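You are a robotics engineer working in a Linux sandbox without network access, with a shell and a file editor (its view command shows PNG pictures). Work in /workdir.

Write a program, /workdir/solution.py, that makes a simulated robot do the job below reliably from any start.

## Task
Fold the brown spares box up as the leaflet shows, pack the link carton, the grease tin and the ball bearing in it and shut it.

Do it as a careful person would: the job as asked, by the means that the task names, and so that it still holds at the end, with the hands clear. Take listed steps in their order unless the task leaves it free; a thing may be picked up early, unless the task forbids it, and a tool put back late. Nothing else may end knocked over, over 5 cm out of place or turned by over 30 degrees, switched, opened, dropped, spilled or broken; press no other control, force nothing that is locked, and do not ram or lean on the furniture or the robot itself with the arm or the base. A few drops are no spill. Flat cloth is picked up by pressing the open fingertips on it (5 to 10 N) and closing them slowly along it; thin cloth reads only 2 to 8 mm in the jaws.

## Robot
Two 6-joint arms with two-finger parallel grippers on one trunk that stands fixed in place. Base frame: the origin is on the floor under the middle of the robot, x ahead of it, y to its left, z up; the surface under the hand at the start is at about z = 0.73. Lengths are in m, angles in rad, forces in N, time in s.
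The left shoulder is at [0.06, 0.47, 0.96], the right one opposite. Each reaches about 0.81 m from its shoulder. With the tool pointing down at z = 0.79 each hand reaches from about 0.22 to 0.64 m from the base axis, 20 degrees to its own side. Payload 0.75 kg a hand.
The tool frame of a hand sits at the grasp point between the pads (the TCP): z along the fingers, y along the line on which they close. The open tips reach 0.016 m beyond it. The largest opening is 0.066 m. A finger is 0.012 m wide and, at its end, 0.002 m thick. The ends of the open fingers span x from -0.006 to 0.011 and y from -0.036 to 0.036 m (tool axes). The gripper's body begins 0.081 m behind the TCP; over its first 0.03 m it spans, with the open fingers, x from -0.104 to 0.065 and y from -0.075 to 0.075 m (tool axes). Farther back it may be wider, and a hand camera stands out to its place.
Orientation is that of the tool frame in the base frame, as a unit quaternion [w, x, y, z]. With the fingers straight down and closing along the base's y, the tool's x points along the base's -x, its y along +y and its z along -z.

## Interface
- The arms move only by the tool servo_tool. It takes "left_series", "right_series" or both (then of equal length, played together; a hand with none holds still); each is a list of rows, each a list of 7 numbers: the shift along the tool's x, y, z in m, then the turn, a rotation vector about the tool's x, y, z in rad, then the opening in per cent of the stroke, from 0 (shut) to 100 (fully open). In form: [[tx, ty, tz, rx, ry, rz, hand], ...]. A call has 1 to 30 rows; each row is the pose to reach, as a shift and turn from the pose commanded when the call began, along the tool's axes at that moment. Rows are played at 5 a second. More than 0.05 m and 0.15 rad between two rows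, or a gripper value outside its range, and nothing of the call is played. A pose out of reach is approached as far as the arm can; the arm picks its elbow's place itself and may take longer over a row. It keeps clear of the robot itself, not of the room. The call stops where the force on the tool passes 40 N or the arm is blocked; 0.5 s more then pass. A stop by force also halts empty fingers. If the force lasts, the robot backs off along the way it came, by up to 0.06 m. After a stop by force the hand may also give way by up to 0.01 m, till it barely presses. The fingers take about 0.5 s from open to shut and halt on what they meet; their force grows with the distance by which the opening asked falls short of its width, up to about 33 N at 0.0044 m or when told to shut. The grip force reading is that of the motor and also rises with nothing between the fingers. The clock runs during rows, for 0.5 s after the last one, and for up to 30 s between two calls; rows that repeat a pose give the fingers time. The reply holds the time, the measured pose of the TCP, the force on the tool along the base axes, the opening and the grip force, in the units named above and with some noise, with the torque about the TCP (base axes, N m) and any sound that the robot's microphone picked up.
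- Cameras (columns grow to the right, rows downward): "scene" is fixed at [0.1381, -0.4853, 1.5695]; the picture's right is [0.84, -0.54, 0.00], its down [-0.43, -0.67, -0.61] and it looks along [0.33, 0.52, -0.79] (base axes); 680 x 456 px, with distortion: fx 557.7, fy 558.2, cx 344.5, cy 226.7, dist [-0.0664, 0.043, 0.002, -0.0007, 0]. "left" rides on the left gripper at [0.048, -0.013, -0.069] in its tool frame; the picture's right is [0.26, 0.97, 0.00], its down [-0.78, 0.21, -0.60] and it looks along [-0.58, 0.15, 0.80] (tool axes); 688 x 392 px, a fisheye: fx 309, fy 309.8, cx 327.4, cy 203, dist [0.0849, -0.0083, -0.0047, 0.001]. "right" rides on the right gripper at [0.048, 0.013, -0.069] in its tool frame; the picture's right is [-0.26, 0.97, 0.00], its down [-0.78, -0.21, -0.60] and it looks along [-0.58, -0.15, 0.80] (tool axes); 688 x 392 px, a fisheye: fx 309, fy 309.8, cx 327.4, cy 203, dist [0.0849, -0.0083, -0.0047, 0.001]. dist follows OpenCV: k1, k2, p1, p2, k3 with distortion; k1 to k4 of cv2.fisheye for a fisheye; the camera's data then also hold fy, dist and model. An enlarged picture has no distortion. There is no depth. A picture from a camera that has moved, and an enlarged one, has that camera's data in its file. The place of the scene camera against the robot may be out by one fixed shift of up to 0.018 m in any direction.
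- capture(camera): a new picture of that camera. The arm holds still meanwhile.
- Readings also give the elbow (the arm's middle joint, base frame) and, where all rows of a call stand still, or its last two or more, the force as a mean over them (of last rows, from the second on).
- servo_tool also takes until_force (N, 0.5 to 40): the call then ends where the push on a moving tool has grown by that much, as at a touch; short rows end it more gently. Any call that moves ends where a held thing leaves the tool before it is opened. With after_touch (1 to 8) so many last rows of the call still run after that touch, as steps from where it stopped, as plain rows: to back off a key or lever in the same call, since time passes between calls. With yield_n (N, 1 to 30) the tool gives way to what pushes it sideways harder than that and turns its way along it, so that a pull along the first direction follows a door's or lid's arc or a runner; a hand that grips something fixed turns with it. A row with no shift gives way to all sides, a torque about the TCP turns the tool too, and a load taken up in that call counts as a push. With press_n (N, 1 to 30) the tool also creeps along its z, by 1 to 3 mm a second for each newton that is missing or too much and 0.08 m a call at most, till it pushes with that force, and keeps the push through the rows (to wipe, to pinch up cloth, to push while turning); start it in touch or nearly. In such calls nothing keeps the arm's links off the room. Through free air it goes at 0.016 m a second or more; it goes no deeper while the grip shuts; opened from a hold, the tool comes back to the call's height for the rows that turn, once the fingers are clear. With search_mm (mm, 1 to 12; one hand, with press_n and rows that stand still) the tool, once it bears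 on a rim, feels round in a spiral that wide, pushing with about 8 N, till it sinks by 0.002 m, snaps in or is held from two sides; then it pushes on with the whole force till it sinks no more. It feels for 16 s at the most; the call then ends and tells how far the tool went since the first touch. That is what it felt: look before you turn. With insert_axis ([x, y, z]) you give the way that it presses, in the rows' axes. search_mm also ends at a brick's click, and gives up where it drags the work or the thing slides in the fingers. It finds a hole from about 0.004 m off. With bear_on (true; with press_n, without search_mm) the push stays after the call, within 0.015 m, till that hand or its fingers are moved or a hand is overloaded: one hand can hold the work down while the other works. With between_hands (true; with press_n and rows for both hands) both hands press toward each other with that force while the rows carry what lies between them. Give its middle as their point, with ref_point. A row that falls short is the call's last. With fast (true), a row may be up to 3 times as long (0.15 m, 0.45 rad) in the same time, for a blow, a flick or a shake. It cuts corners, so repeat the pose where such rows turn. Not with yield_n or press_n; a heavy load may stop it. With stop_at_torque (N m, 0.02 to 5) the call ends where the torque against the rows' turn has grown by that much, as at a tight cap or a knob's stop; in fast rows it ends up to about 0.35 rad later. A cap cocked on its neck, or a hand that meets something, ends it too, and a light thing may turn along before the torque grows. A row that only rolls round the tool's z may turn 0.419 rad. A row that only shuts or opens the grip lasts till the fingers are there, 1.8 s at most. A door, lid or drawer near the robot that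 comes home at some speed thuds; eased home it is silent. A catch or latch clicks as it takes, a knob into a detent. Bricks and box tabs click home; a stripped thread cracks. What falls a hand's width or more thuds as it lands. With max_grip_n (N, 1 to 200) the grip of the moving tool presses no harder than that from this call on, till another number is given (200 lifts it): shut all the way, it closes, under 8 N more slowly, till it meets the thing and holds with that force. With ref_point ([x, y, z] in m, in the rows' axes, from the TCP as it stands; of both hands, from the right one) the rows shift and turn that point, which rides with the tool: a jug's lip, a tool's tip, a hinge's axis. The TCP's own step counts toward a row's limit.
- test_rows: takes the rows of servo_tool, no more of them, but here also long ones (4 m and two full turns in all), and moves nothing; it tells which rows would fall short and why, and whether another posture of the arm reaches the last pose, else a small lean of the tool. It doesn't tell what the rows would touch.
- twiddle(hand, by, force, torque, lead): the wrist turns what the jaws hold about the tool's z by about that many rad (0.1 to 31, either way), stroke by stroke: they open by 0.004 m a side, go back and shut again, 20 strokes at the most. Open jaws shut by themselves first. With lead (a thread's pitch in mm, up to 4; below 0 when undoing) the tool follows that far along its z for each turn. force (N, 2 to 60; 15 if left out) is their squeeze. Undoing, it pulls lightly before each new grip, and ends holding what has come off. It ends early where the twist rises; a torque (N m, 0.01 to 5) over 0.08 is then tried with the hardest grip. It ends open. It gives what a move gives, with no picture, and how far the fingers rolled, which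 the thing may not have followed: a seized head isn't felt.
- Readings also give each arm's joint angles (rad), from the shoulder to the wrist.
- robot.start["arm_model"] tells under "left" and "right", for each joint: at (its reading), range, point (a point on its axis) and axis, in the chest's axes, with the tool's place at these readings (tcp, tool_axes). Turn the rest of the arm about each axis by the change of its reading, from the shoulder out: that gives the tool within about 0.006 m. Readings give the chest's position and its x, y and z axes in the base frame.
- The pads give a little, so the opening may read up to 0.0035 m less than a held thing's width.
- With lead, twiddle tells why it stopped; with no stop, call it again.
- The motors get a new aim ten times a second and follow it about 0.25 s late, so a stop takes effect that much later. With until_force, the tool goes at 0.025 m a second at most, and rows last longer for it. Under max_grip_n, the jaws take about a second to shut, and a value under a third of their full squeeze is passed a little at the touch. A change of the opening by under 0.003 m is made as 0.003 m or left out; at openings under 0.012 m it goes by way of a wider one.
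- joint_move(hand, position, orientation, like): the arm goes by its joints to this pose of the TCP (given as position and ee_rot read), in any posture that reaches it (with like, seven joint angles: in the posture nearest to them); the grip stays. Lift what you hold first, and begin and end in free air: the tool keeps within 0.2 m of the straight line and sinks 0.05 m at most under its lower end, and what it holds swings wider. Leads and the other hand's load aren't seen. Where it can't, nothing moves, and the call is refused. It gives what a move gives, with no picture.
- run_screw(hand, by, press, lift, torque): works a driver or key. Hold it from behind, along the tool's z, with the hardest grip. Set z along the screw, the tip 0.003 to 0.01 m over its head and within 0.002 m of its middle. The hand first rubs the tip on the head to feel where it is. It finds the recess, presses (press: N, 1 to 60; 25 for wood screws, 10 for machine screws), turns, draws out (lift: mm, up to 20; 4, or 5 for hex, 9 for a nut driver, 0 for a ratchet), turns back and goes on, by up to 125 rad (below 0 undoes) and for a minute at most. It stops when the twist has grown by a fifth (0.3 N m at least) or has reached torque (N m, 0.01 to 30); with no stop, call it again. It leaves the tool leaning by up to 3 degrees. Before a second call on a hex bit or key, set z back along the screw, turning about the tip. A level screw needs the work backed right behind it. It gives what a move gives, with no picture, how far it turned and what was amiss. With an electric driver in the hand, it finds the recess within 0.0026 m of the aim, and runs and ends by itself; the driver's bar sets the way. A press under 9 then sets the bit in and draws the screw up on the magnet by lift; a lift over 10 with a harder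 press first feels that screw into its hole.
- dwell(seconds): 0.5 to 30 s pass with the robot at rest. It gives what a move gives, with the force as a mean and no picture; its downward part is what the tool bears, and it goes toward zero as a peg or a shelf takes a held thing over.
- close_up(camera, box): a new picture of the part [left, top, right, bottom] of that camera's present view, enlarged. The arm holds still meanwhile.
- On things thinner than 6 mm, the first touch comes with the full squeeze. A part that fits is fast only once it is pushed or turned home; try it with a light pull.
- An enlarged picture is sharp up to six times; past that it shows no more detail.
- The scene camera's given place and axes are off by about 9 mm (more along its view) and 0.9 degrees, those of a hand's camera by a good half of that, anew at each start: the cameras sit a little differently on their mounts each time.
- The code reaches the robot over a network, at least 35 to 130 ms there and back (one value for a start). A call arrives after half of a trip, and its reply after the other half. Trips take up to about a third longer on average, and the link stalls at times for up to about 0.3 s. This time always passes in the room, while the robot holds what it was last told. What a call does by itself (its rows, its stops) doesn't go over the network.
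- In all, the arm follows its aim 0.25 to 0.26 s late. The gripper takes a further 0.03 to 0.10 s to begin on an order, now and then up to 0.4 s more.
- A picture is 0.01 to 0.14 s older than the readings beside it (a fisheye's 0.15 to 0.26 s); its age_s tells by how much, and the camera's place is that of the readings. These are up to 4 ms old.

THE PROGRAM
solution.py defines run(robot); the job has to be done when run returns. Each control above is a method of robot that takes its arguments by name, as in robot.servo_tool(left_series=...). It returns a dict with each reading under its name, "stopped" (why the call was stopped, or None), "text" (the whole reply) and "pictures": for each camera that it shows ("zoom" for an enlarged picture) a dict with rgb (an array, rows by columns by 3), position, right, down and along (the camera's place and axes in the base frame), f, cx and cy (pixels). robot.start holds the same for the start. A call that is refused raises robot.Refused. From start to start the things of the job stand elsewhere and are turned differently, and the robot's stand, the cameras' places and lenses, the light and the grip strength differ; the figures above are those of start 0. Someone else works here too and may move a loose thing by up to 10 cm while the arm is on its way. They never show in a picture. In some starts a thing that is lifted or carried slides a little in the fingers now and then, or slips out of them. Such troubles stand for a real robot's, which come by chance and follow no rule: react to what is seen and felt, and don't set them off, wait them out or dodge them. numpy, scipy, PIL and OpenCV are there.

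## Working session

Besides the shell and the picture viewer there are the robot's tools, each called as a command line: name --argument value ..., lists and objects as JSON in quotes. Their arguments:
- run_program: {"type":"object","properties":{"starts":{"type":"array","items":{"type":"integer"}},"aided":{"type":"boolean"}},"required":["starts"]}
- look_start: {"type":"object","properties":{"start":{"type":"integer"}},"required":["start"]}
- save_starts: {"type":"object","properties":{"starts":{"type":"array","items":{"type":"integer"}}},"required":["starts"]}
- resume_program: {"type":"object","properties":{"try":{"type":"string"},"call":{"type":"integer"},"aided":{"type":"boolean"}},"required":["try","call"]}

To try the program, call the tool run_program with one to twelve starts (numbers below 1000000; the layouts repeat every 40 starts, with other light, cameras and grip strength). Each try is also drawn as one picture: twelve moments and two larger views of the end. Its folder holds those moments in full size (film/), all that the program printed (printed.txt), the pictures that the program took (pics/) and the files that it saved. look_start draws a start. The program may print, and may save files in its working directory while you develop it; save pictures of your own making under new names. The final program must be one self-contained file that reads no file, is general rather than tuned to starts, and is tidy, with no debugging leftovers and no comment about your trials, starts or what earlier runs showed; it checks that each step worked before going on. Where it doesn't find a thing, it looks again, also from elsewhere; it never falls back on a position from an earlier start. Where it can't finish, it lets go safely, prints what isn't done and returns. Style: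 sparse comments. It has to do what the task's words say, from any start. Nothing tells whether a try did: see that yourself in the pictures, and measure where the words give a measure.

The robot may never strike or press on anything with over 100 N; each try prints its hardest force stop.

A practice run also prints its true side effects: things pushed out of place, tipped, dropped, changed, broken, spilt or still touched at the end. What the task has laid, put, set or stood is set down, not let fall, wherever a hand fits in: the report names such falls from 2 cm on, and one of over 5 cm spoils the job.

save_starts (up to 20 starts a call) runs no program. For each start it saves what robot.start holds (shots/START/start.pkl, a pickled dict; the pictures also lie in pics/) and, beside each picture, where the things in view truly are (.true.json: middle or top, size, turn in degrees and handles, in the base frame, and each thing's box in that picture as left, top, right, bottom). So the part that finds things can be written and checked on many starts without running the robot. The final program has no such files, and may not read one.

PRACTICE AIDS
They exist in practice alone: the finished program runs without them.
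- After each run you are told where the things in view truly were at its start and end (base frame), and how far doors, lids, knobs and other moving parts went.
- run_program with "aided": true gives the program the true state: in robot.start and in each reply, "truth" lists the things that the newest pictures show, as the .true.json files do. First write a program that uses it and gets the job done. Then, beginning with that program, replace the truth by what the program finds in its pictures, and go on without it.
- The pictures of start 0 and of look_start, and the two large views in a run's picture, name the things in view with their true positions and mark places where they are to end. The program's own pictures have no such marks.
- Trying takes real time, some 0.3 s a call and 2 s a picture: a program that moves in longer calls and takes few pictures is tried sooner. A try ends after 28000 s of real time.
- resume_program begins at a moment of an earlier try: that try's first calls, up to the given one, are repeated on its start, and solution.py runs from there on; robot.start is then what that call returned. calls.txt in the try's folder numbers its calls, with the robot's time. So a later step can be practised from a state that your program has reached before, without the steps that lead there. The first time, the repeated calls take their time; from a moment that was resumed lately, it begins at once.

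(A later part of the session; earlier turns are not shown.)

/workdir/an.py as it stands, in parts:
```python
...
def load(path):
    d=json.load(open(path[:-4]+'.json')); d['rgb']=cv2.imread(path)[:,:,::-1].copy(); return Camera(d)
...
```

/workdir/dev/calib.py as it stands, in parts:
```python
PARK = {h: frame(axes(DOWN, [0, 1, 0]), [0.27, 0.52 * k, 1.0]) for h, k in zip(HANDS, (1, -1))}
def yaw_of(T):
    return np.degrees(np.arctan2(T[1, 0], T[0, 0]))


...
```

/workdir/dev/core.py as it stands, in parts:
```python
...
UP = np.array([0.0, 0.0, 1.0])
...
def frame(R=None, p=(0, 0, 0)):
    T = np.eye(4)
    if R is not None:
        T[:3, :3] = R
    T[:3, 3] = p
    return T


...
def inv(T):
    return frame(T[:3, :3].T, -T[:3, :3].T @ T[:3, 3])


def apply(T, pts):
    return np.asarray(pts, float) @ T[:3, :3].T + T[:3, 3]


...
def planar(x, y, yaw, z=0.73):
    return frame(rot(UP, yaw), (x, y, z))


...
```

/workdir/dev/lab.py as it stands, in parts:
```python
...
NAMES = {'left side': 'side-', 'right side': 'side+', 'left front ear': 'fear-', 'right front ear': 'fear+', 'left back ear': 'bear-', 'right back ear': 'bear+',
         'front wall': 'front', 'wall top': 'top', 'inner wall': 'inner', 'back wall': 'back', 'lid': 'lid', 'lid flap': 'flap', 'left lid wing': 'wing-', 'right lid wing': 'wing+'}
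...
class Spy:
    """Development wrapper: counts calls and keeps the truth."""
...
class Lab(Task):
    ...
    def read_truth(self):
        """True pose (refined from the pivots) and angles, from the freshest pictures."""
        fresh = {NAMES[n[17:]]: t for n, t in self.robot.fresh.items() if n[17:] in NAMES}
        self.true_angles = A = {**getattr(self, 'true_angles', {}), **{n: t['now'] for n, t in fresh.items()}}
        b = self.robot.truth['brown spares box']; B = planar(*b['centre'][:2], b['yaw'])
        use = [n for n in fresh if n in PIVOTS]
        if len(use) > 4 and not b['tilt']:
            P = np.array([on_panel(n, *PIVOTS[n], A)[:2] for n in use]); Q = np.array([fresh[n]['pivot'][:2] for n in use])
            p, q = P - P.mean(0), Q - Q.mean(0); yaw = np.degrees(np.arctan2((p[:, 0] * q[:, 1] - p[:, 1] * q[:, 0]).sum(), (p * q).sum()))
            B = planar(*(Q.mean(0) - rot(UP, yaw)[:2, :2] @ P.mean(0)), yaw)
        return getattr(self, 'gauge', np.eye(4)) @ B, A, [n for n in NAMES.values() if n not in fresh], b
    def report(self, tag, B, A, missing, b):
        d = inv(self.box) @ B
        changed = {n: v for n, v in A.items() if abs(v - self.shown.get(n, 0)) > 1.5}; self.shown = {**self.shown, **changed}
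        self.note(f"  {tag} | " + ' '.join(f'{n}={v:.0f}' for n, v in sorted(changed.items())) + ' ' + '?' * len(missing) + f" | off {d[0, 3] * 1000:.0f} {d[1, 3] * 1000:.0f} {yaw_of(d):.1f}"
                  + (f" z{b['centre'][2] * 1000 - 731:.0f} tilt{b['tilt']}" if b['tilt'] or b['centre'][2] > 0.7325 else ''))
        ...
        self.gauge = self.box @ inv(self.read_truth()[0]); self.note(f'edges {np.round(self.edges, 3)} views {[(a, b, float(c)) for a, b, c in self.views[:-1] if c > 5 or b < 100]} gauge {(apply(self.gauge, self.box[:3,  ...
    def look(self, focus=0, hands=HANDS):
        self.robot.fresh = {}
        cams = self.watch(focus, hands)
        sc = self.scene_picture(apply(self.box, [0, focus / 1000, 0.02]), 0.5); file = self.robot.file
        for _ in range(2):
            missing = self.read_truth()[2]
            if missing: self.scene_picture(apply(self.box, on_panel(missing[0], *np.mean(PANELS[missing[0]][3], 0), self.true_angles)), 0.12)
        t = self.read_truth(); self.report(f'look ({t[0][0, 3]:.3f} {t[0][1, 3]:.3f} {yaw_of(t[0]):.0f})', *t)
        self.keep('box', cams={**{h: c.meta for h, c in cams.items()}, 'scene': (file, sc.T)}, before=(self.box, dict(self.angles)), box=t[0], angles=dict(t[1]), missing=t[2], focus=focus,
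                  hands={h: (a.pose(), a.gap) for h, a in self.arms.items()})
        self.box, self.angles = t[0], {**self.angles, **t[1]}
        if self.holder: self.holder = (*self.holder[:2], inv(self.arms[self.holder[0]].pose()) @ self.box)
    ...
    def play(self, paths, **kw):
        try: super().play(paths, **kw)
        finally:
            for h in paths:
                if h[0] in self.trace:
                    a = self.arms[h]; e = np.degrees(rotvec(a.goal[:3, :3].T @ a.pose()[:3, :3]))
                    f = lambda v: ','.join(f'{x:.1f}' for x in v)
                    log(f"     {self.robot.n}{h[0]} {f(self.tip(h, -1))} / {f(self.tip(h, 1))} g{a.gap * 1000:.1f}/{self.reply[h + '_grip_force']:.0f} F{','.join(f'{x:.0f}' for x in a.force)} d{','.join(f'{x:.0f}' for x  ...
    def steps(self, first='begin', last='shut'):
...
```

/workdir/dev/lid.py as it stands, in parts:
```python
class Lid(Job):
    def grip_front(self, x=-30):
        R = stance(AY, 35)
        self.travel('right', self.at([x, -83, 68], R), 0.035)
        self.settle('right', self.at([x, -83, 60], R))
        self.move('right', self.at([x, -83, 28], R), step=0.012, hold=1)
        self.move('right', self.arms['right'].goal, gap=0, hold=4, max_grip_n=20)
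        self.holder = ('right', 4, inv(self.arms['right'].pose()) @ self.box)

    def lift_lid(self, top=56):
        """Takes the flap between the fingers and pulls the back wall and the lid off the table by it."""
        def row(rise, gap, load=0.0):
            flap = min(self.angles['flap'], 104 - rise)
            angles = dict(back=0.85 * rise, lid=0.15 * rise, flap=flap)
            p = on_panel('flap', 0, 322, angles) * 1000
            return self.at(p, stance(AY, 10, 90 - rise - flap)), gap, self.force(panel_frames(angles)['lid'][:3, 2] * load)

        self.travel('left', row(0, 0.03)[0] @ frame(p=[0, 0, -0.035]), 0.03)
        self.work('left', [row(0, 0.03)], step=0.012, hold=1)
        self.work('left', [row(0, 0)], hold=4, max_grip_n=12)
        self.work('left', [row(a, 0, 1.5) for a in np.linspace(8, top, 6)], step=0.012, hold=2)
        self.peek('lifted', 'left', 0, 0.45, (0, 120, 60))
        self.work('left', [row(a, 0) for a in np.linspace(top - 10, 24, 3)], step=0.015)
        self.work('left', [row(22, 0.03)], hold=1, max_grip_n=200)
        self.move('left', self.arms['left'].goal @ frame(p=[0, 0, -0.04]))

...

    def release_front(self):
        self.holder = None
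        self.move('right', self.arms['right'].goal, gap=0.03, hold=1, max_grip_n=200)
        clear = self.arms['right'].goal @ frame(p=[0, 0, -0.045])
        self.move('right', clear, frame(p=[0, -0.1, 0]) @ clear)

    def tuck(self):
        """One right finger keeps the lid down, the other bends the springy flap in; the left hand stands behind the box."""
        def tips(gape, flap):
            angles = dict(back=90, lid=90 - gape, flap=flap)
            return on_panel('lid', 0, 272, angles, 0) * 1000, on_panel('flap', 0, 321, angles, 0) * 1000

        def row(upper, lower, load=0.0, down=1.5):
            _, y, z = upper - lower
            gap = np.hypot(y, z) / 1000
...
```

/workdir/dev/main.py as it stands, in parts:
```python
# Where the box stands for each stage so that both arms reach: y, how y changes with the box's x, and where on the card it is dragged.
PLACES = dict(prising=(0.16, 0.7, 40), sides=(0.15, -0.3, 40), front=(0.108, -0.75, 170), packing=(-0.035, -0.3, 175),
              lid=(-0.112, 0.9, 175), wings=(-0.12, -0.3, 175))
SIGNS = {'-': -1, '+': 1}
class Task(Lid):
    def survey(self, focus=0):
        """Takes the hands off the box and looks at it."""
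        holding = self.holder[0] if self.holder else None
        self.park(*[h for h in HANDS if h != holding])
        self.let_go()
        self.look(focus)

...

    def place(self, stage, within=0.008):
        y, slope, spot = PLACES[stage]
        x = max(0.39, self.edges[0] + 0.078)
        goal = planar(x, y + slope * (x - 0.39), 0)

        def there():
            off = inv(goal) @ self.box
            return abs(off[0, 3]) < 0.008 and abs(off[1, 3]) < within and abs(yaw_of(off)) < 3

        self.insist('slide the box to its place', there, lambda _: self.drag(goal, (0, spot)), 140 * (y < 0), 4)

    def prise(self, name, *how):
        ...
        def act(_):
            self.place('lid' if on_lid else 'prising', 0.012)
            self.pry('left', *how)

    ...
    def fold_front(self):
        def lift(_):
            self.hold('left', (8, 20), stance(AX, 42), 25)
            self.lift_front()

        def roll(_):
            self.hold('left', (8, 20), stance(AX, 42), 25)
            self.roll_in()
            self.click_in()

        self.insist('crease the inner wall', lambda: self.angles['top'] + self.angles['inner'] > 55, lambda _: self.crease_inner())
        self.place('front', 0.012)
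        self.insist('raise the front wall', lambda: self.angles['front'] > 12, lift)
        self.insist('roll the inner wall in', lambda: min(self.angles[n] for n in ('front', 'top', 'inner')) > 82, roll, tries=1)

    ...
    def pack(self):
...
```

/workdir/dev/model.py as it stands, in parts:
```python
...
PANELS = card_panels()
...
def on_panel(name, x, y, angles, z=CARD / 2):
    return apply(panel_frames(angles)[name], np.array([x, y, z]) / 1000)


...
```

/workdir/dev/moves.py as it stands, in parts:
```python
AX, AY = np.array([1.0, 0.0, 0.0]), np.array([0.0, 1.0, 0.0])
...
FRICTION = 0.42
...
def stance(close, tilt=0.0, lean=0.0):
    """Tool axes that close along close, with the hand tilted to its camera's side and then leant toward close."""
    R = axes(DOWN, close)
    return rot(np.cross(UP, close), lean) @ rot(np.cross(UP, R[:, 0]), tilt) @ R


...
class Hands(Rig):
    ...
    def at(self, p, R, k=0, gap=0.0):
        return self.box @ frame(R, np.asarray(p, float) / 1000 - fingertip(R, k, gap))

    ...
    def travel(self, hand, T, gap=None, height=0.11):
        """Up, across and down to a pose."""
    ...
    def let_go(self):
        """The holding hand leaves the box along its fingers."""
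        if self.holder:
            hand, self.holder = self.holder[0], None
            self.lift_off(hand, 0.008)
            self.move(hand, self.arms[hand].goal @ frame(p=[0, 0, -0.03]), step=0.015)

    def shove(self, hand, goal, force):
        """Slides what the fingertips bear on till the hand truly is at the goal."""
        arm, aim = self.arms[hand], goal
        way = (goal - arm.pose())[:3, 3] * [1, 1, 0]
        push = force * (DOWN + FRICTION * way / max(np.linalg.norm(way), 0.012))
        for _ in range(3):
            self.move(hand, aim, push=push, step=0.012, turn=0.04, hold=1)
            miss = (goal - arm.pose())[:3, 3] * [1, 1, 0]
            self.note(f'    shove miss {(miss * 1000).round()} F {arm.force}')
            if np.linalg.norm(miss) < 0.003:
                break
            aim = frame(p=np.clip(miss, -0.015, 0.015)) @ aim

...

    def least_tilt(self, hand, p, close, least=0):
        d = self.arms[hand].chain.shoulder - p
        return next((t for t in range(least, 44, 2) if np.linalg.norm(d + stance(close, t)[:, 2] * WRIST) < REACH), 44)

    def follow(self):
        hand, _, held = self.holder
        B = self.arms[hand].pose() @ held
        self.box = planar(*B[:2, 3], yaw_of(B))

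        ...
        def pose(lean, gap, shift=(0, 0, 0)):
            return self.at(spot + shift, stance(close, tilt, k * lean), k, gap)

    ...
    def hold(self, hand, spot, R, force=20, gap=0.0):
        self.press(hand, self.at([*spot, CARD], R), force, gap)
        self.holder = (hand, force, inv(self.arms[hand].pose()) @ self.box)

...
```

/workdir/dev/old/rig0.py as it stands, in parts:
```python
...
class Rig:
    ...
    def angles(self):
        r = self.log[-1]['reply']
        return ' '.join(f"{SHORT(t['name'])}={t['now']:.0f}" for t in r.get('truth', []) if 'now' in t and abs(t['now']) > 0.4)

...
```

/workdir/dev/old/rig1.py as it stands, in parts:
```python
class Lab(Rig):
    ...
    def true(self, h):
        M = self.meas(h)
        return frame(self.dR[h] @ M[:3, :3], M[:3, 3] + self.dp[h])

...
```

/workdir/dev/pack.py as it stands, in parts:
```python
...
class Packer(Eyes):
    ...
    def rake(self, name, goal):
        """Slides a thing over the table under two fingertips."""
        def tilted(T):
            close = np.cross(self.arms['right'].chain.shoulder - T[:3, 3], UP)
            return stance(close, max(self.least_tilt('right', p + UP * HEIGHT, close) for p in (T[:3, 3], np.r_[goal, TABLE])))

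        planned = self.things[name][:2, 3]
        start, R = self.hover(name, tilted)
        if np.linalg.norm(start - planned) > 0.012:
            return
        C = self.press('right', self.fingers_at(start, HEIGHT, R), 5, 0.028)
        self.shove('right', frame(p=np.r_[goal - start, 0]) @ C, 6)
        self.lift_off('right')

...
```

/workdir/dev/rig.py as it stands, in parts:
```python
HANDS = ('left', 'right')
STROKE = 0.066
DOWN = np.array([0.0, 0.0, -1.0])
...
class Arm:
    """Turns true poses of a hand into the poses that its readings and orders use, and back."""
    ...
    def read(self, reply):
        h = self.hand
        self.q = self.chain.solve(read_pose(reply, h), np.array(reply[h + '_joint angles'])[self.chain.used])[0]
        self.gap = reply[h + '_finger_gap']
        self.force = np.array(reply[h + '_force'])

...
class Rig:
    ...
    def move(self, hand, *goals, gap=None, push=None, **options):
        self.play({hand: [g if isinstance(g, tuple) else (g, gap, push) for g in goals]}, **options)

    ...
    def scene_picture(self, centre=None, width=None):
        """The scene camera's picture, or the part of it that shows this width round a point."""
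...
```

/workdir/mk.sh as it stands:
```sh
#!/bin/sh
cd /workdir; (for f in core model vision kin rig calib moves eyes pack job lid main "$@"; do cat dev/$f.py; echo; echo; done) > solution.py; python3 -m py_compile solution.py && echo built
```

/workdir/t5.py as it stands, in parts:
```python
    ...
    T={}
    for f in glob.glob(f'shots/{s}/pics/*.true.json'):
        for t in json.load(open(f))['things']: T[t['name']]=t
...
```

```bash
cd /workdir; python3 - <<'E'
import re
m=open('dev/moves.py').read()
a=m.index("    def shove("); b=m.index("    def least_tilt(")
m=m[:a]+'''    def shove(self, jobs):
        """Slides what the fingertips bear on till they truly are there. jobs: for each hand, its goal and how hard it bears down."""
        def miss(hand):
            return (jobs[hand][0] - self.arms[hand].pose())[:3, 3] * [1, 1, 0]

        aims = {h: goal for h, (goal, _) in jobs.items()}
        ways = {h: miss(h) / max(np.linalg.norm(miss(h)), 0.012) for h in jobs}
        for _ in range(3):
            self.play({h: [(aims[h], None, jobs[h][1] * (DOWN + FRICTION * ways[h]))] for h in jobs}, step=0.012, turn=0.04, hold=1)
            self.note('    shove miss ' + ' '.join(f'{(miss(h) * 1000).round()[:2]} F {self.arms[h].force}' for h in jobs))
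            if all(miss(h) @ ways[h] < 0.003 for h in jobs):
                break
            aims = {h: frame(p=np.clip(miss(h), -0.015, 0.015)) @ aims[h] for h in jobs}

    def drag(self, goal):
        """Slides the box under the left fingertips. To turn it, the right hand has to help."""
        tilt = max(self.least_tilt('left', apply(B, [0, 0.175, 0]), AX, 16) for B in (self.box, goal))
        self.hold('left', (0, 175), stance(AX, tilt), 18, STROKE)
        left = self.holder
        if np.linalg.norm((goal - self.box)[:2, 3]) > 0.004:
            self.shove({'left': (planar(*goal[:2, 3], yaw_of(self.box)) @ inv(left[2]), 18)})
            self.follow()
        walled = self.angles['front'] > 80
        if abs(yaw_of(inv(goal) @ self.box)) > 2 and (walled or self.angles['top'] < 30):
            if walled:
                self.grip_front()
            elif self.angles['side-'] < 30:
                spot = apply(self.box, [0, -0.105, 0])
                close = self.box[:3, :3].T @ np.cross(UP, self.arms['right'].chain.shoulder - spot)
                self.hold('right', (0, -105), stance(-close, 38), 18)
            else:
                self.hold('right', (0, -50), stance(-AX, 42), 18)
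            self.shove({h: (goal @ inv(held), force) for h, force, held in (left, self.holder)})
            self.release_front() if walled else self.let_go()
            self.holder = left
            self.follow()
        self.let_go()

    def grip_front(self, x=-30):
        R = stance(AY, 35)
        self.travel('right', self.at([x, -83, 68], R), 0.035)
        self.settle('right', self.at([x, -83, 60], R))
        self.move('right', self.at([x, -83, 28], R), step=0.012, hold=1)
        self.move('right', self.arms['right'].goal, gap=0, hold=4, max_grip_n=20)
        self.holder = ('right', 4, inv(self.arms['right'].pose()) @ self.box)

    def release_front(self):
        self.holder = None
        self.move('right', self.arms['right'].goal, gap=0.03, hold=1, max_grip_n=200)
        clear = self.arms['right'].goal @ frame(p=[0, 0, -0.045])
        self.move('right', clear, frame(p=[0, -0.1, 0]) @ clear)

'''+m[b:]
open('dev/moves.py','w').write(m)
l=open('dev/lid.py').read()
a=l.index("    def grip_front("); b=l.index("    def lift_lid("); l=l[:a]+l[b:]
a=l.index("    def release_front("); b=l.index("    def tuck("); l=l[:a]+l[b:]
open('dev/lid.py','w').write(l)
p=open('dev/pack.py').read()
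p=p.replace("self.shove('right', frame(p=np.r_[goal - start, 0]) @ C, 6)","self.shove({'right': (frame(p=np.r_[goal - start, 0]) @ C, 6)})")
open('dev/pack.py','w').write(p)
t=open('dev/main.py').read()
t=t.replace("""y, how y changes with the box's x, and where on the card it is dragged.
PLACES = dict(prising=(0.16, 0.7, 40), sides=(0.15, -0.3, 40), front=(0.108, -0.75, 170), packing=(-0.035, -0.3, 175),
              lid=(-0.112, 0.9, 175), wings=(-0.12, -0.3, 175))""","""y, and how y changes with the box's x.
PLACES = dict(prising=(0.16, 0.7), sides=(0.15, -0.3), front=(0.108, -0.75), packing=(-0.035, -0.3), lid=(-0.112, 0.9), wings=(-0.12, -0.3))""")
t=t.replace("def place(self, stage, within=0.008):\n        y, slope, spot = PLACES[stage]","def place(self, stage, within=0.008, turn=3):\n        y, slope = PLACES[stage]")
t=t.replace("abs(yaw_of(off)) < 3","abs(yaw_of(off)) < turn").replace("self.drag(goal, (0, spot))","self.drag(goal)")
t=t.replace("self.place('lid' if on_lid else 'prising', 0.012)","self.place('lid' if on_lid else 'prising', 0.012, 4)").replace("self.place('front', 0.012)","self.place('front', 0.012, 15)")
open('dev/main.py','w').write(t)
b=open('dev/lab.py').read()
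b=b.replace("""    def look(self, focus=0, hands=HANDS):
        self.robot.fresh = {}
        cams""","""    def survey(self, focus=0):
        self.robot.fresh = {}; self.scene_picture(apply(self.box, [0, focus / 1000, 0.02]), 0.5); self.early = self.read_truth()[2]
        super().survey(focus)
    def look(self, focus=0, hands=HANDS):
        self.robot.fresh = {}
        cams""")
b=b.replace("""        for _ in range(2):
            missing = self.read_truth()[2]
            if missing: self.scene_picture(apply(self.box, on_panel(missing[0], *np.mean(PANELS[missing[0]][3], 0), self.true_angles)), 0.12)
        t = self.read_truth(); self""","""        t = list(self.read_truth()); t[2] = [n for n in t[2] if n in getattr(self, 'early', t[2])]; self.early = list(NAMES.values())
        self""")
open('dev/lab.py','w').write(b)
E
./mk.sh; cat > t8.py <<'E'
from cm import *
import json,glob
Z=dict.fromkeys(PANELS,0.0)
Arm.pose=lambda s: getattr(s,"goal",PARK[s.hand])
class D(Dry):
    def note(self,t): pass
    def settle(self,h,T,gap=None,**k): self.move(h,T,gap=gap)
for s in range(0,40):
    T={}
    for f in glob.glob(f'shots/{s}/pics/*.true.json'):
        d=json.load(open(f))
        for t in (d if isinstance(d,list) else d.get('things',d.get('truth',[]))): T[t['name']]=t
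    b=T['brown spares box']
    if abs(b['yaw'])<14 and s!=2: continue
    d=D(planar(*b['centre'][:2],b['yaw']),Z); x=0.428 if s==2 else 0.39
    d.drag(planar(x,0.16+0.7*(x-0.39),0)); d.report(f"{s} {np.round(b['centre'][:2],2)} {b['yaw']}")
E
time python3 t8.py
```

```text
built
2 [0.47 0.18] 1.0 [('miss', -0.0, 'left'), ('reach', -0.413, 'left'), ('q5', 0.6, 'left'), ('q6', -1.83, 'left'), ('low', 60, 'cam', 'left'), None]
7 [0.46 0.16] 20.0 [('miss', -0.0, 'left'), ('reach', -0.518, 'right'), ('q5', 0.25, 'right'), ('q6', -1.82, 'left'), ('low', 27, 'cam', 'right'), ('hands', 170, 'dummy', 'bar', array([  -0., -105.,   28.]))]
16 [0.38 0.07] 18.0 [('miss', -0.0, 'left'), ('reach', -0.515, 'right'), ('q5', 0.24, 'right'), ('q6', -1.82, 'left'), ('low', 27, 'cam', 'right'), ('hands', 173, 'dummy', 'bar', array([   0., -105.,   28.]))]
22 [0.41 0.07] 16.0 [('miss', -0.0, 'left'), ('reach', -0.512, 'right'), ('q5', 0.23, 'right'), ('q6', -1.83, 'left'), ('low', 27, 'cam', 'right'), ('hands', 176, 'dummy', 'bar', array([   0., -105.,   28.]))]
24 [0.4  0.11] 14.0 [('miss', -0.0, 'left'), ('reach', -0.509, 'right'), ('q5', 0.22, 'right'), ('q6', -1.83, 'left'), ('low', 27, 'cam', 'right'), ('hands', 177, 'dummy', 'dummy', array([  -0., -105.,    1.]))]
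25 [0.39 0.06] 17.0 [('miss', -0.0, 'left'), ('reach', -0.513, 'right'), ('q5', 0.23, 'right'), ('q6', -1.83, 'left'), ('low', 27, 'cam', 'right'), ('hands', 175, 'dummy', 'bar', array([   0., -105.,   28.]))]
27 [0.4  0.06] 14.0 [('miss', -0.0, 'left'), ('reach', -0.509, 'right'), ('q5', 0.22, 'right'), ('q6', -1.83, 'left'), ('low', 27, 'cam', 'right'), ('hands', 177, 'dummy', 'dummy', array([   0., -105.,    1.]))]
28 [0.41 0.03] 19.0 [('miss', -0.0, 'left'), ('reach', -0.516, 'right'), ('q5', 0.24, 'right'), ('q6', -1.82, 'left'), ('low', 27, 'cam', 'right'), ('hands', 172, 'dummy', 'bar', array([   0., -105.,   28.]))]
30 [0.39 0.11] 22.0 [('miss', -0.0, 'left'), ('reach', -0.521, 'right'), ('q5', 0.24, 'left'), ('q6', -1.83, 'left'), ('low', 27, 'cam', 'right'), ('hands', 167, 'dummy', 'bar', array([  -0., -105.,   28.]))]
31 [0.38 0.17] 15.0 [('miss', -0.0, 'left'), ('reach', -0.511, 'right'), ('q5', 0.22, 'right'), ('q6', -1.83, 'left'), ('low', 27, 'cam', 'right'), ('hands', 177, 'dummy', 'dummy', array([  -0., -105.,    1.]))]
32 [0.4  0.13] 22.0 [('miss', -0.0, 'left'), ('reach', -0.521, 'right'), ('q5', 0.26, 'left'), ('q6', -1.83, 'left'), ('low', 27, 'cam', 'right'), ('hands', 167, 'dummy', 'bar', array([  -0., -105.,   28.]))]
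33 [0.41 0.  ] 20.0 [('miss', -0.0, 'left'), ('reach', -0.518, 'right'), ('q5', 0.25, 'right'), ('q6', -1.82, 'left'), ('low', 27, 'cam', 'right'), ('hands', 170, 'dummy', 'bar', array([  -0., -105.,   28.]))]
36 [0.42 0.02] 22.0 [('miss', -0.0, 'left'), ('reach', -0.521, 'right'), ('q5', 0.26, 'left'), ('q6', -1.83, 'left'), ('low', 27, 'cam', 'right'), ('hands', 167, 'dummy', 'bar', array([   0., -105.,   28.]))]
38 [0.39 0.08] -17.0 [('miss', -0.0, 'left'), ('reach', -0.502, 'right'), ('q5', 0.14, 'right'), ('q6', -1.96, 'left'), ('low', 27, 'cam', 'right'), ('hands', 184, 'dummy', 'dummy', array([   0., -105.,    1.]))]
real	0m13.404s
user	0m13.223s
sys	0m0.172s
```

```bash
cd /workdir; python3 - <<'E'
m=open('dev/moves.py').read()
m=m.replace("""                close = self.box[:3, :3].T @ np.cross(UP, self.arms['right'].chain.shoulder - spot)
                self.hold('right', (0, -105), stance(-close, 38), 18)""","""                close = np.cross(self.arms['right'].chain.shoulder - spot, UP)
                self.hold('right', (0, -105), self.box[:3, :3].T @ stance(close, self.least_tilt('right', spot, close)), 18)""")
open('dev/moves.py','w').write(m)
E
./mk.sh; python3 t8.py | cut -c1-150 | sed -n '2p;3p;9p;14p'
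cat > dev/x.py <<'E'
def run(robot):
    g = Lab(Spy(robot))
    old = g.pry
    def pry(*a, **k):
        g.trace = 'l'
        try: old(*a, **k)
        finally: g.trace = ''
    g.pry = pry
    g.steps()
E
./mk.sh lab x
```

```text
built
7 [0.46 0.16] 20.0 [('miss', -0.0, 'left'), ('reach', -0.557, 'right'), ('q5', 0.28, 'left'), ('q6', -1.82, 'left'), ('low', 46, 'cam', 'right'), ('ha
16 [0.38 0.07] 18.0 [('miss', -0.0, 'left'), ('reach', -0.554, 'right'), ('q5', 0.27, 'left'), ('q6', -1.82, 'left'), ('low', 46, 'cam', 'right'), ('h
30 [0.39 0.11] 22.0 [('miss', -0.0, 'left'), ('reach', -0.56, 'right'), ('q5', 0.24, 'left'), ('q6', -1.83, 'left'), ('low', 46, 'cam', 'right'), ('ha
38 [0.39 0.08] -17.0 [('miss', -0.0, 'left'), ('reach', -0.568, 'right'), ('q5', 0.53, 'left'), ('q6', -1.96, 'left'), ('low', 60, 'cam', 'left'), ('h
built
```

run_program --starts '[12,2,25,33,38,7]' --aided true

```text
start 12: the program ran to its end; ended at 69 s after 44 calls; force stops 0; side effects: none; picture: runs/068_start12/film.png
truly, at the start (base frame, m): brown spares box middle [0.421, 0.032, 0.731], turned -1.0 degrees; link carton middle [0.562, -0.223, 0.739], turned -148.0 degrees; brown spares box inside top [0.421, 0.034, 0.733], turned -1.0 degrees; grease tin middle [0.316, -0.218, 0.739], turned 109.0 degrees; ball bearing middle [0.461, -0.201, 0.739], turned -28.0 degrees; brown spares box left side middle [0.314, 0.034, 0.731], turned to 0.0 degrees (shut 90.0, open 0.0); brown spares box left back ear middle [0.316, 0.145, 0.731], turned to 0.0 degrees (shut 90.0, open 0.0); brown spares box back wall middle [0.423, 0.144, 0.731], turned to -0.0 degrees (shut 90.0, open 0.0); wheel fork middle [0.404, -0.439, 0.751], turned -88.0 degrees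; brown spares box left front ear middle [0.312, -0.078, 0.731], turned to -0.0 degrees (shut 90.0, open 0.0); brown spares box left lid wing middle [0.329, 0.255, 0.731], turned to 0.0 degrees (shut 90.0, open 0.0); brown spares box inner wall middle [0.417, -0.136, 0.731], turned to 0.0 degrees (shut 90.0, open 0.0); brown spares box front wall middle [0.418, -0.08, 0.731], turned to -0.0 degrees (shut 90.0, open 0.0); brown spares box lid middle [0.425, 0.25, 0.731], turned to 0.0 degrees (shut 90.0, open 0.0); wheel fork middle [0.274, -0.437, 0.751], turned -92.0 degrees; wheel fork middle [0.404, -0.509, 0.751], turned -93.0 degrees
truly, at the end (base frame, m): brown spares box middle [0.421, 0.032, 0.731], turned -1.0 degrees; link carton middle [0.562, -0.223, 0.739], turned -148.0 degrees; brown spares box inside top [0.421, 0.034, 0.733], turned -1.0 degrees; grease tin middle [0.316, -0.218, 0.739], turned 109.0 degrees; ball bearing middle [0.461, -0.201, 0.739], turned -28.0 degrees; wheel fork middle [0.404, -0.439, 0.751], turned -88.0 degrees; wheel fork middle [0.274, -0.437, 0.751], turned -92.0 degrees; wheel fork middle [0.404, -0.509, 0.751], turned -93.0 degrees; brown spares box inner wall middle [0.417, -0.136, 0.731], turned to 0.0 degrees (shut 90.0, open 0.0); polish bottle middle [0.4, 0.668, 0.77], turned -90.0 degrees; brown spares box wall top middle [0.418, -0.108, 0.731], turned to -0.0 degrees (shut 90.0, open 0.0); felt wheel middle [0.322, 0.704, 0.739], turned 90.0 degrees; brown spares box front wall middle [0.418, -0.08, 0.731], turned to -0.0 degrees (shut 90.0, open 0.0); compound bar middle [0.405, 0.739, 0.766], turned -98.0 degrees; brown spares box lid flap middle [0.427, 0.352, 0.731], turned to 0.0 degrees (shut 90.0,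 open 0.0); brown spares box right front ear middle [0.525, -0.083, 0.731], turned to -0.0 degrees (shut 90.0, open 0.0)
truly, parts that move: brown spares box left side turns from 90 (shut) to 0 (open) degrees: 0 at the start, 0 to 0 on the way, 0 at the end; brown spares box left back ear turns from 90 (shut) to 0 (open) degrees: 0 at the start, 0 to 0 on the way, 0 at the end; brown spares box back wall turns from 90 (shut) to 0 (open) degrees: -0 at the start, -0 to -0 on the way, -0 at the end; brown spares box left front ear turns from 90 (shut) to 0 (open) degrees: -0 at the start, -0 to -0 on the way, -0 at the end; brown spares box left lid wing turns from 90 (shut) to 0 (open) degrees: 0 at the start, 0 to 0 on the way, 0 at the end; brown spares box inner wall turns from 90 (shut) to 0 (open) degrees: 0 at the start, 0 to 0 on the way, 0 at the end; brown spares box front wall turns from 90 (shut) to 0 (open) degrees: -0 at the start, -0 to -0 on the way, -0 at the end; brown spares box lid turns from 90 (shut) to 0 (open) degrees: 0 at the start, 0 to 0 on the way, 0 at the end
Traceback (most recent call last):
  File "solution.py", line 1566, in steps
    if step != 'begin': self.checkpoint(step)
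                        ~~~~~~~~~~~~~~~^^^^^^
  File "solution.py", line 1490, in checkpoint
    pickle.dump(d, open(f'ck_{name}.pkl', 'wb')); self.note(f'=== checkpoint {name}')
    ~~~~~~~~~~~^^^^^^^^^^^^^^^^^^^^^^^^^^^^^^^^^
AttributeError: Can't get local object 'run.<locals>.pry'

start 2: the program ran to its end; ended at 66 s after 44 calls; force stops 0; side effects: none; picture: runs/068_start2/film.png
truly, at the start (base frame, m): brown spares box middle [0.466, 0.181, 0.731], turned 1.0 degrees; link carton middle [0.613, -0.127, 0.739], turned -173.0 degrees; brown spares box inside top [0.466, 0.183, 0.733], turned 1.0 degrees; grease tin middle [0.521, -0.08, 0.739], turned -31.0 degrees; ball bearing middle [0.438, -0.13, 0.739], turned 100.0 degrees; brown spares box back wall middle [0.465, 0.293, 0.731], turned to -0.0 degrees (shut 90.0, open 0.0); brown spares box left back ear middle [0.358, 0.291, 0.731], turned to 0.0 degrees (shut 90.0, open 0.0); brown spares box left side middle [0.359, 0.18, 0.731], turned to -0.0 degrees (shut 90.0, open 0.0); brown spares box right back ear middle [0.571, 0.294, 0.731], turned to 0.0 degrees (shut 90.0, open 0.0); brown spares box right side middle [0.573, 0.182, 0.731], turned to -0.0 degrees (shut 90.0, open 0.0); brown spares box lid middle [0.463, 0.399, 0.731], turned to 0.0 degrees (shut 90.0, open 0.0); brown spares box front wall middle [0.468, 0.069, 0.731], turned to -0.0 degrees (shut 90.0, open 0.0); brown spares box left lid wing middle [0.367, 0.401, 0.731], turned to 0.0 degrees (shut 90.0, open 0.0); brown spares box left front ear middle [0.361, 0.067, 0.731], turned to -0.0 degrees (shut 90.0, open 0.0); brown spares box wall top middle [0.468, 0.041, 0.731], turned to -0.0 degrees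 (shut 90.0, open 0.0); brown spares box right lid wing middle [0.56, 0.404, 0.731], turned to 0.0 degrees (shut 90.0, open 0.0)
truly, at the end (base frame, m): brown spares box middle [0.466, 0.181, 0.731], turned 1.0 degrees; link carton middle [0.613, -0.127, 0.739], turned -173.0 degrees; brown spares box inside top [0.466, 0.183, 0.733], turned 1.0 degrees; grease tin middle [0.521, -0.08, 0.739], turned -31.0 degrees; ball bearing middle [0.438, -0.13, 0.739], turned 100.0 degrees; wheel fork middle [0.374, -0.387, 0.751], turned -92.0 degrees; wheel fork middle [0.504, -0.389, 0.751], turned -88.0 degrees; wheel fork middle [0.374, -0.461, 0.751], turned -87.0 degrees; wheel fork middle [0.504, -0.459, 0.751], turned -93.0 degrees; brown spares box left lid wing middle [0.367, 0.401, 0.731], turned to 0.0 degrees (shut 90.0, open 0.0); brown spares box lid flap middle [0.462, 0.501, 0.731], turned to 0.0 degrees (shut 90.0, open 0.0); brown spares box lid middle [0.463, 0.399, 0.731], turned to 0.0 degrees (shut 90.0, open 0.0); brown spares box left back ear middle [0.358, 0.291, 0.731], turned to 0.0 degrees (shut 90.0, open 0.0); felt wheel middle [0.422, 0.754, 0.739], turned 90.0 degrees; polish bottle middle [0.5, 0.718, 0.77], turned -90.0 degrees; brown spares box back wall middle [0.465, 0.293, 0.731], turned to -0.0 degrees (shut 90.0, open 0.0)
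truly, parts that move: brown spares box back wall turns from 90 (shut) to 0 (open) degrees: -0 at the start, -0 to -0 on the way, -0 at the end; brown spares box left back ear turns from 90 (shut) to 0 (open) degrees: 0 at the start, 0 to 0 on the way, 0 at the end; brown spares box left side turns from 90 (shut) to 0 (open) degrees: -0 at the start, -0 to -0 on the way, -0 at the end; brown spares box right back ear turns from 90 (shut) to 0 (open) degrees: 0 at the start, 0 to 0 on the way, 0 at the end; brown spares box right side turns from 90 (shut) to 0 (open) degrees: -0 at the start, -0 to -0 on the way, -0 at the end; brown spares box lid turns from 90 (shut) to 0 (open) degrees: 0 at the start, 0 to 0 on the way, 0 at the end; brown spares box front wall turns from 90 (shut) to 0 (open) degrees: -0 at the start, -0 to -0 on the way, -0 at the end; brown spares box left lid wing turns from 90 (shut) to 0 (open) degrees: 0 at the start, 0 to 0 on the way, 0 at the end
Traceback (most recent call last):
  File "solution.py", line 1566, in steps
    if step != 'begin': self.checkpoint(step)
                        ~~~~~~~~~~~~~~~^^^^^^
  File "solution.py", line 1490, in checkpoint
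    pickle.dump(d, open(f'ck_{name}.pkl', 'wb')); self.note(f'=== checkpoint {name}')
    ~~~~~~~~~~~^^^^^^^^^^^^^^^^^^^^^^^^^^^^^^^^^
AttributeError: Can't get local object 'run.<locals>.pry'

start 25: the program ran to its end; ended at 68 s after 44 calls; force stops 0; side effects: none; picture: runs/068_start25/film.png
truly, at the start (base frame, m): brown spares box middle [0.387, 0.058, 0.731], turned 17.0 degrees; link carton middle [0.507, -0.158, 0.739], turned 128.0 degrees; brown spares box inside top [0.387, 0.059, 0.733], turned 17.0 degrees; grease tin middle [0.309, -0.201, 0.739], turned -51.0 degrees; ball bearing middle [0.648, -0.13, 0.739], turned -22.0 degrees; brown spares box back wall middle [0.355, 0.165, 0.731], turned to -0.0 degrees (shut 90.0, open 0.0); brown spares box left side middle [0.285, 0.027, 0.731], turned to 0.0 degrees (shut 90.0, open 0.0); brown spares box left back ear middle [0.253, 0.134, 0.731], turned to 0.0 degrees (shut 90.0, open 0.0); brown spares box right side middle [0.489, 0.088, 0.731], turned to -0.0 degrees (shut 90.0, open 0.0); brown spares box right back ear middle [0.457, 0.195, 0.731], turned to 0.0 degrees (shut 90.0, open 0.0); brown spares box front wall middle [0.419, -0.049, 0.731], turned to -0.0 degrees (shut 90.0, open 0.0); brown spares box inner wall middle [0.436, -0.103, 0.731], turned to -0.0 degrees (shut 90.0, open 0.0); brown spares box left front ear middle [0.318, -0.081, 0.731], turned to -0.0 degrees (shut 90.0, open 0.0); brown spares box wall top middle [0.427, -0.076, 0.731], turned to -0.0 degrees (shut 90.0, open 0.0); brown spares box lid middle [0.324, 0.267, 0.731], turned to -0.0 degrees (shut 90.0, open 0.0); wheel fork middle [0.404, -0.389, 0.751], turned -88.0 degrees
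truly, at the end (base frame, m): brown spares box middle [0.387, 0.058, 0.731], turned 17.0 degrees; link carton middle [0.507, -0.158, 0.739], turned 128.0 degrees; brown spares box inside top [0.387, 0.059, 0.733], turned 17.0 degrees; grease tin middle [0.309, -0.201, 0.739], turned -51.0 degrees; ball bearing middle [0.648, -0.13, 0.739], turned -22.0 degrees; wheel fork middle [0.404, -0.389, 0.751], turned -88.0 degrees; wheel fork middle [0.404, -0.459, 0.751], turned -93.0 degrees; wheel fork middle [0.274, -0.387, 0.751], turned -92.0 degrees; brown spares box lid flap middle [0.295, 0.364, 0.731], turned to 0.0 degrees (shut 90.0, open 0.0); wheel fork middle [0.274, -0.461, 0.751], turned -87.0 degrees; polish bottle middle [0.4, 0.718, 0.77], turned -90.0 degrees; brown spares box inner wall middle [0.436, -0.103, 0.731], turned to -0.0 degrees (shut 90.0, open 0.0); felt wheel middle [0.322, 0.754, 0.739], turned 90.0 degrees; brown spares box wall top middle [0.427, -0.076, 0.731], turned to -0.0 degrees (shut 90.0, open 0.0); brown spares box left front ear middle [0.318, -0.081, 0.731], turned to -0.0 degrees (shut 90.0, open 0.0); brown spares box lid middle [0.324, 0.267, 0.731], turned to -0.0 degrees (shut 90.0, open 0.0)
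truly, parts that move: brown spares box back wall turns from 90 (shut) to 0 (open) degrees: -0 at the start, -0 to -0 on the way, -0 at the end; brown spares box left side turns from 90 (shut) to 0 (open) degrees: 0 at the start, 0 to 0 on the way, 0 at the end; brown spares box left back ear turns from 90 (shut) to 0 (open) degrees: 0 at the start, 0 to 0 on the way, 0 at the end; brown spares box right side turns from 90 (shut) to 0 (open) degrees: -0 at the start, -0 to -0 on the way, -0 at the end; brown spares box right back ear turns from 90 (shut) to 0 (open) degrees: 0 at the start, 0 to 0 on the way, 0 at the end; brown spares box front wall turns from 90 (shut) to 0 (open) degrees: -0 at the start, -0 to -0 on the way, -0 at the end; brown spares box inner wall turns from 90 (shut) to 0 (open) degrees: -0 at the start, -0 to -0 on the way, -0 at the end; brown spares box left front ear turns from 90 (shut) to 0 (open) degrees: -0 at the start, -0 to -0 on the way, -0 at the end
Traceback (most recent call last):
  File "solution.py", line 1566, in steps
    if step != 'begin': self.checkpoint(step)
                        ~~~~~~~~~~~~~~~^^^^^^
  File "solution.py", line 1490, in checkpoint
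    pickle.dump(d, open(f'ck_{name}.pkl', 'wb')); self.note(f'=== checkpoint {name}')
    ~~~~~~~~~~~^^^^^^^^^^^^^^^^^^^^^^^^^^^^^^^^^
AttributeError: Can't get local object 'run.<locals>.pry'

start 33: the program ran to its end; ended at 66 s after 44 calls; force stops 0; side effects: none; picture: runs/068_start33/film.png
truly, at the start (base frame, m): brown spares box middle [0.409, 0.002, 0.731], turned 20.0 degrees; link carton middle [0.621, -0.299, 0.739], turned -25.0 degrees; brown spares box inside top [0.409, 0.004, 0.733], turned 20.0 degrees; grease tin middle [0.455, -0.3, 0.739], turned 28.0 degrees; ball bearing middle [0.293, -0.247, 0.739], turned -70.0 degrees; brown spares box back wall middle [0.371, 0.107, 0.731], turned to -0.0 degrees (shut 90.0, open 0.0); brown spares box left back ear middle [0.271, 0.07, 0.731], turned to 0.0 degrees (shut 90.0, open 0.0); wheel fork middle [0.404, -0.539, 0.751], turned -88.0 degrees; brown spares box left side middle [0.309, -0.034, 0.731], turned to 0.0 degrees (shut 90.0, open 0.0); brown spares box lid middle [0.334, 0.207, 0.731], turned to 0.0 degrees (shut 90.0, open 0.0); brown spares box right back ear middle [0.471, 0.144, 0.731], turned to 0.0 degrees (shut 90.0, open 0.0); brown spares box left lid wing middle [0.243, 0.177, 0.731], turned to 0.0 degrees (shut 90.0, open 0.0); brown spares box right side middle [0.51, 0.039, 0.731], turned to -0.0 degrees (shut 90.0, open 0.0); wheel fork middle [0.274, -0.537, 0.751], turned -92.0 degrees; wheel fork middle [0.404, -0.609, 0.751], turned -93.0 degrees; brown spares box front wall middle [0.448, -0.103, 0.731], turned to -0.0 degrees (shut 90.0, open 0.0)
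truly, at the end (base frame, m): brown spares box middle [0.409, 0.002, 0.731], turned 20.0 degrees; link carton middle [0.621, -0.299, 0.739], turned -25.0 degrees; brown spares box inside top [0.409, 0.004, 0.733], turned 20.0 degrees; grease tin middle [0.455, -0.3, 0.739], turned 28.0 degrees; ball bearing middle [0.293, -0.247, 0.739], turned -70.0 degrees; polish bottle middle [0.4, 0.568, 0.77], turned -90.0 degrees; felt wheel middle [0.322, 0.604, 0.739], turned 90.0 degrees; compound bar middle [0.405, 0.639, 0.766], turned -98.0 degrees; brown spares box inner wall middle [0.467, -0.155, 0.731], turned to -0.0 degrees (shut 90.0, open 0.0); brown spares box wall top middle [0.458, -0.129, 0.731], turned to -0.0 degrees (shut 90.0, open 0.0); felt wheel middle [0.322, 0.687, 0.739], turned 90.0 degrees; brown spares box left front ear middle [0.348, -0.14, 0.731], turned to -0.0 degrees (shut 90.0, open 0.0); compound bar middle [0.405, 0.707, 0.766], turned -84.0 degrees; brown spares box front wall middle [0.448, -0.103, 0.731], turned to -0.0 degrees (shut 90.0, open 0.0); wheel fork middle [0.404, -0.539, 0.751], turned -88.0 degrees; brown spares box lid flap middle [0.299, 0.303, 0.731], turned to 0.0 degrees (shut 90.0, open 0.0)
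truly, parts that move: brown spares box back wall turns from 90 (shut) to 0 (open) degrees: -0 at the start, -0 to -0 on the way, -0 at the end; brown spares box left back ear turns from 90 (shut) to 0 (open) degrees: 0 at the start, 0 to 0 on the way, 0 at the end; brown spares box left side turns from 90 (shut) to 0 (open) degrees: 0 at the start, 0 to 0 on the way, 0 at the end; brown spares box lid turns from 90 (shut) to 0 (open) degrees: 0 at the start, 0 to 0 on the way, 0 at the end; brown spares box right back ear turns from 90 (shut) to 0 (open) degrees: 0 at the start, 0 to 0 on the way, 0 at the end; brown spares box left lid wing turns from 90 (shut) to 0 (open) degrees: 0 at the start, 0 to 0 on the way, 0 at the end; brown spares box right side turns from 90 (shut) to 0 (open) degrees: -0 at the start, -0 to -0 on the way, -0 at the end; brown spares box front wall turns from 90 (shut) to 0 (open) degrees: -0 at the start, -0 to -0 on the way, -0 at the end
Traceback (most recent call last):
  File "solution.py", line 1566, in steps
    if step != 'begin': self.checkpoint(step)
                        ~~~~~~~~~~~~~~~^^^^^^
  File "solution.py", line 1490, in checkpoint
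    pickle.dump(d, open(f'ck_{name}.pkl', 'wb')); self.note(f'=== checkpoint {name}')
    ~~~~~~~~~~~^^^^^^^^^^^^^^^^^^^^^^^^^^^^^^^^^
AttributeError: Can't get local object 'run.<locals>.pry'

start 38: the program ran to its end; ended at 66 s after 44 calls; force stops 0; side effects: none; picture: runs/068_start38/film.png
truly, at the start (base frame, m): brown spares box middle [0.39, 0.077, 0.731], turned -17.0 degrees; link carton middle [0.622, -0.21, 0.739], turned 101.0 degrees; brown spares box inside top [0.39, 0.079, 0.733], turned -17.0 degrees; grease tin middle [0.537, -0.167, 0.739], turned 36.0 degrees; ball bearing middle [0.392, -0.169, 0.739], turned -128.0 degrees; brown spares box left side middle [0.287, 0.108, 0.731], turned to -0.0 degrees (shut 90.0, open 0.0); brown spares box left back ear middle [0.32, 0.215, 0.731], turned to 0.0 degrees (shut 90.0, open 0.0); brown spares box back wall middle [0.422, 0.184, 0.731], turned to -0.0 degrees (shut 90.0, open 0.0); brown spares box left front ear middle [0.255, 0.0, 0.731], turned to -0.0 degrees (shut 90.0, open 0.0); brown spares box front wall middle [0.357, -0.03, 0.731], turned to -0.0 degrees (shut 90.0, open 0.0); brown spares box wall top middle [0.349, -0.057, 0.731], turned to -0.0 degrees (shut 90.0, open 0.0); brown spares box right side middle [0.492, 0.047, 0.731], turned to 0.0 degrees (shut 90.0, open 0.0); brown spares box inner wall middle [0.341, -0.084, 0.731], turned to 0.0 degrees (shut 90.0, open 0.0); brown spares box right back ear middle [0.524, 0.153, 0.731], turned to 0.0 degrees (shut 90.0, open 0.0); wheel fork middle [0.274, -0.511, 0.751], turned -87.0 degrees; brown spares box right front ear middle [0.459, -0.061, 0.731], turned to -0.0 degrees (shut 90.0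, open 0.0)
truly, at the end (base frame, m): brown spares box middle [0.39, 0.077, 0.731], turned -17.0 degrees; link carton middle [0.622, -0.21, 0.739], turned 101.0 degrees; brown spares box inside top [0.39, 0.079, 0.733], turned -17.0 degrees; grease tin middle [0.537, -0.167, 0.739], turned 36.0 degrees; ball bearing middle [0.392, -0.169, 0.739], turned -128.0 degrees; wheel fork middle [0.404, -0.439, 0.751], turned -88.0 degrees; wheel fork middle [0.404, -0.509, 0.751], turned -93.0 degrees; polish bottle middle [0.4, 0.668, 0.77], turned -90.0 degrees; wheel fork middle [0.274, -0.437, 0.751], turned -92.0 degrees; felt wheel middle [0.322, 0.704, 0.739], turned 90.0 degrees; compound bar middle [0.405, 0.739, 0.766], turned -98.0 degrees; brown spares box left lid wing middle [0.361, 0.317, 0.731], turned to 0.0 degrees (shut 90.0, open 0.0); brown spares box inner wall middle [0.341, -0.084, 0.731], turned to 0.0 degrees (shut 90.0, open 0.0); brown spares box right front ear middle [0.459, -0.061, 0.731], turned to -0.0 degrees (shut 90.0, open 0.0); brown spares box lid flap middle [0.482, 0.384, 0.731], turned to 0.0 degrees (shut 90.0, open 0.0); brown spares box wall top middle [0.349, -0.057, 0.731], turned to -0.0 degrees (shut 90.0, open 0.0)
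truly, parts that move: brown spares box left side turns from 90 (shut) to 0 (open) degrees: -0 at the start, -0 to -0 on the way, -0 at the end; brown spares box left back ear turns from 90 (shut) to 0 (open) degrees: 0 at the start, 0 to 0 on the way, 0 at the end; brown spares box back wall turns from 90 (shut) to 0 (open) degrees: -0 at the start, -0 to -0 on the way, -0 at the end; brown spares box left front ear turns from 90 (shut) to 0 (open) degrees: -0 at the start, -0 to -0 on the way, -0 at the end; brown spares box front wall turns from 90 (shut) to 0 (open) degrees: -0 at the start, -0 to -0 on the way, -0 at the end; brown spares box wall top turns from 90 (shut) to 0 (open) degrees: -0 at the start, -0 to -0 on the way, -0 at the end; brown spares box right side turns from 90 (shut) to 0 (open) degrees: 0 at the start, 0 to 0 on the way, 0 at the end; brown spares box inner wall turns from 90 (shut) to 0 (open) degrees: 0 at the start, 0 to 0 on the way, 0 at the end
Traceback (most recent call last):
  File "solution.py", line 1566, in steps
    if step != 'begin': self.checkpoint(step)
                        ~~~~~~~~~~~~~~~^^^^^^
  File "solution.py", line 1490, in checkpoint
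    pickle.dump(d, open(f'ck_{name}.pkl', 'wb')); self.note(f'=== checkpoint {name}')
    ~~~~~~~~~~~^^^^^^^^^^^^^^^^^^^^^^^^^^^^^^^^^
AttributeError: Can't get local object 'run.<locals>.pry'

start 7: the program ran to its end; ended at 74 s after 44 calls; force stops 0; side effects: none; picture: runs/068_start7/film.png
truly, at the start (base frame, m): brown spares box middle [0.455, 0.155, 0.731], turned 20.0 degrees; link carton middle [0.491, -0.114, 0.739], turned -174.0 degrees; brown spares box inside top [0.454, 0.156, 0.733], turned 20.0 degrees; grease tin middle [0.482, -0.203, 0.739], turned 105.0 degrees; ball bearing middle [0.363, -0.122, 0.739], turned 3.0 degrees; brown spares box left side middle [0.355, 0.118, 0.731], turned to 0.0 degrees (shut 90.0, open 0.0); brown spares box left front ear middle [0.394, 0.013, 0.731], turned to -0.0 degrees (shut 90.0, open 0.0); brown spares box left back ear middle [0.316, 0.222, 0.731], turned to 0.0 degrees (shut 90.0, open 0.0); brown spares box front wall middle [0.493, 0.05, 0.731], turned to -0.0 degrees (shut 90.0, open 0.0); brown spares box wall top middle [0.503, 0.023, 0.731], turned to -0.0 degrees (shut 90.0, open 0.0); brown spares box back wall middle [0.416, 0.26, 0.731], turned to -0.0 degrees (shut 90.0, open 0.0); wheel fork middle [0.454, -0.389, 0.751], turned -88.0 degrees; wheel fork middle [0.324, -0.387, 0.751], turned -92.0 degrees; brown spares box inner wall middle [0.513, -0.003, 0.731], turned to -0.0 degrees (shut 90.0, open 0.0); brown spares box right side middle [0.555, 0.192, 0.731], turned to -0.0 degrees (shut 90.0, open 0.0); brown spares box left lid wing middle [0.288, 0.329, 0.731], turned to 0.0 degrees (shut 90.0, open 0.0)
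truly, at the end (base frame, m): brown spares box middle [0.455, 0.155, 0.731], turned 20.0 degrees; link carton middle [0.491, -0.114, 0.739], turned -174.0 degrees; brown spares box inside top [0.454, 0.156, 0.733], turned 20.0 degrees; grease tin middle [0.482, -0.203, 0.739], turned 105.0 degrees; ball bearing middle [0.363, -0.122, 0.739], turned 3.0 degrees; wheel fork middle [0.454, -0.389, 0.751], turned -88.0 degrees; wheel fork middle [0.324, -0.387, 0.751], turned -92.0 degrees; wheel fork middle [0.454, -0.459, 0.751], turned -93.0 degrees; brown spares box lid flap middle [0.344, 0.455, 0.731], turned to 0.0 degrees (shut 90.0, open 0.0); wheel fork middle [0.324, -0.461, 0.751], turned -87.0 degrees; brown spares box left lid wing middle [0.288, 0.329, 0.731], turned to 0.0 degrees (shut 90.0, open 0.0); brown spares box lid middle [0.379, 0.36, 0.731], turned to -0.0 degrees (shut 90.0, open 0.0); brown spares box right lid wing middle [0.469, 0.396, 0.731], turned to 0.0 degrees (shut 90.0, open 0.0); polish bottle middle [0.45, 0.718, 0.77], turned -90.0 degrees; felt wheel middle [0.372, 0.754, 0.739], turned 90.0 degrees; brown spares box back wall middle [0.416, 0.26, 0.731], turned to -0.0 degrees (shut 90.0, open 0.0)
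truly, parts that move: brown spares box left side turns from 90 (shut) to 0 (open) degrees: 0 at the start, 0 to 0 on the way, 0 at the end; brown spares box left front ear turns from 90 (shut) to 0 (open) degrees: -0 at the start, -0 to -0 on the way, -0 at the end; brown spares box left back ear turns from 90 (shut) to 0 (open) degrees: 0 at the start, 0 to 0 on the way, 0 at the end; brown spares box front wall turns from 90 (shut) to 0 (open) degrees: -0 at the start, -0 to -0 on the way, -0 at the end; brown spares box wall top turns from 90 (shut) to 0 (open) degrees: -0 at the start, -0 to -0 on the way, -0 at the end; brown spares box back wall turns from 90 (shut) to 0 (open) degrees: -0 at the start, -0 to -0 on the way, -0 at the end; brown spares box inner wall turns from 90 (shut) to 0 (open) degrees: -0 at the start, -0 to -0 on the way, -0 at the end; brown spares box right side turns from 90 (shut) to 0 (open) degrees: -0 at the start, -0 to -0 on the way, -0 at the end
Traceback (most recent call last):
  File "solution.py", line 1566, in steps
    if step != 'begin': self.checkpoint(step)
                        ~~~~~~~~~~~~~~~^^^^^^
  File "solution.py", line 1490, in checkpoint
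    pickle.dump(d, open(f'ck_{name}.pkl', 'wb')); self.note(f'=== checkpoint {name}')
    ~~~~~~~~~~~^^^^^^^^^^^^^^^^^^^^^^^^^^^^^^^^^
AttributeError: Can't get local object 'run.<locals>.pry'
```

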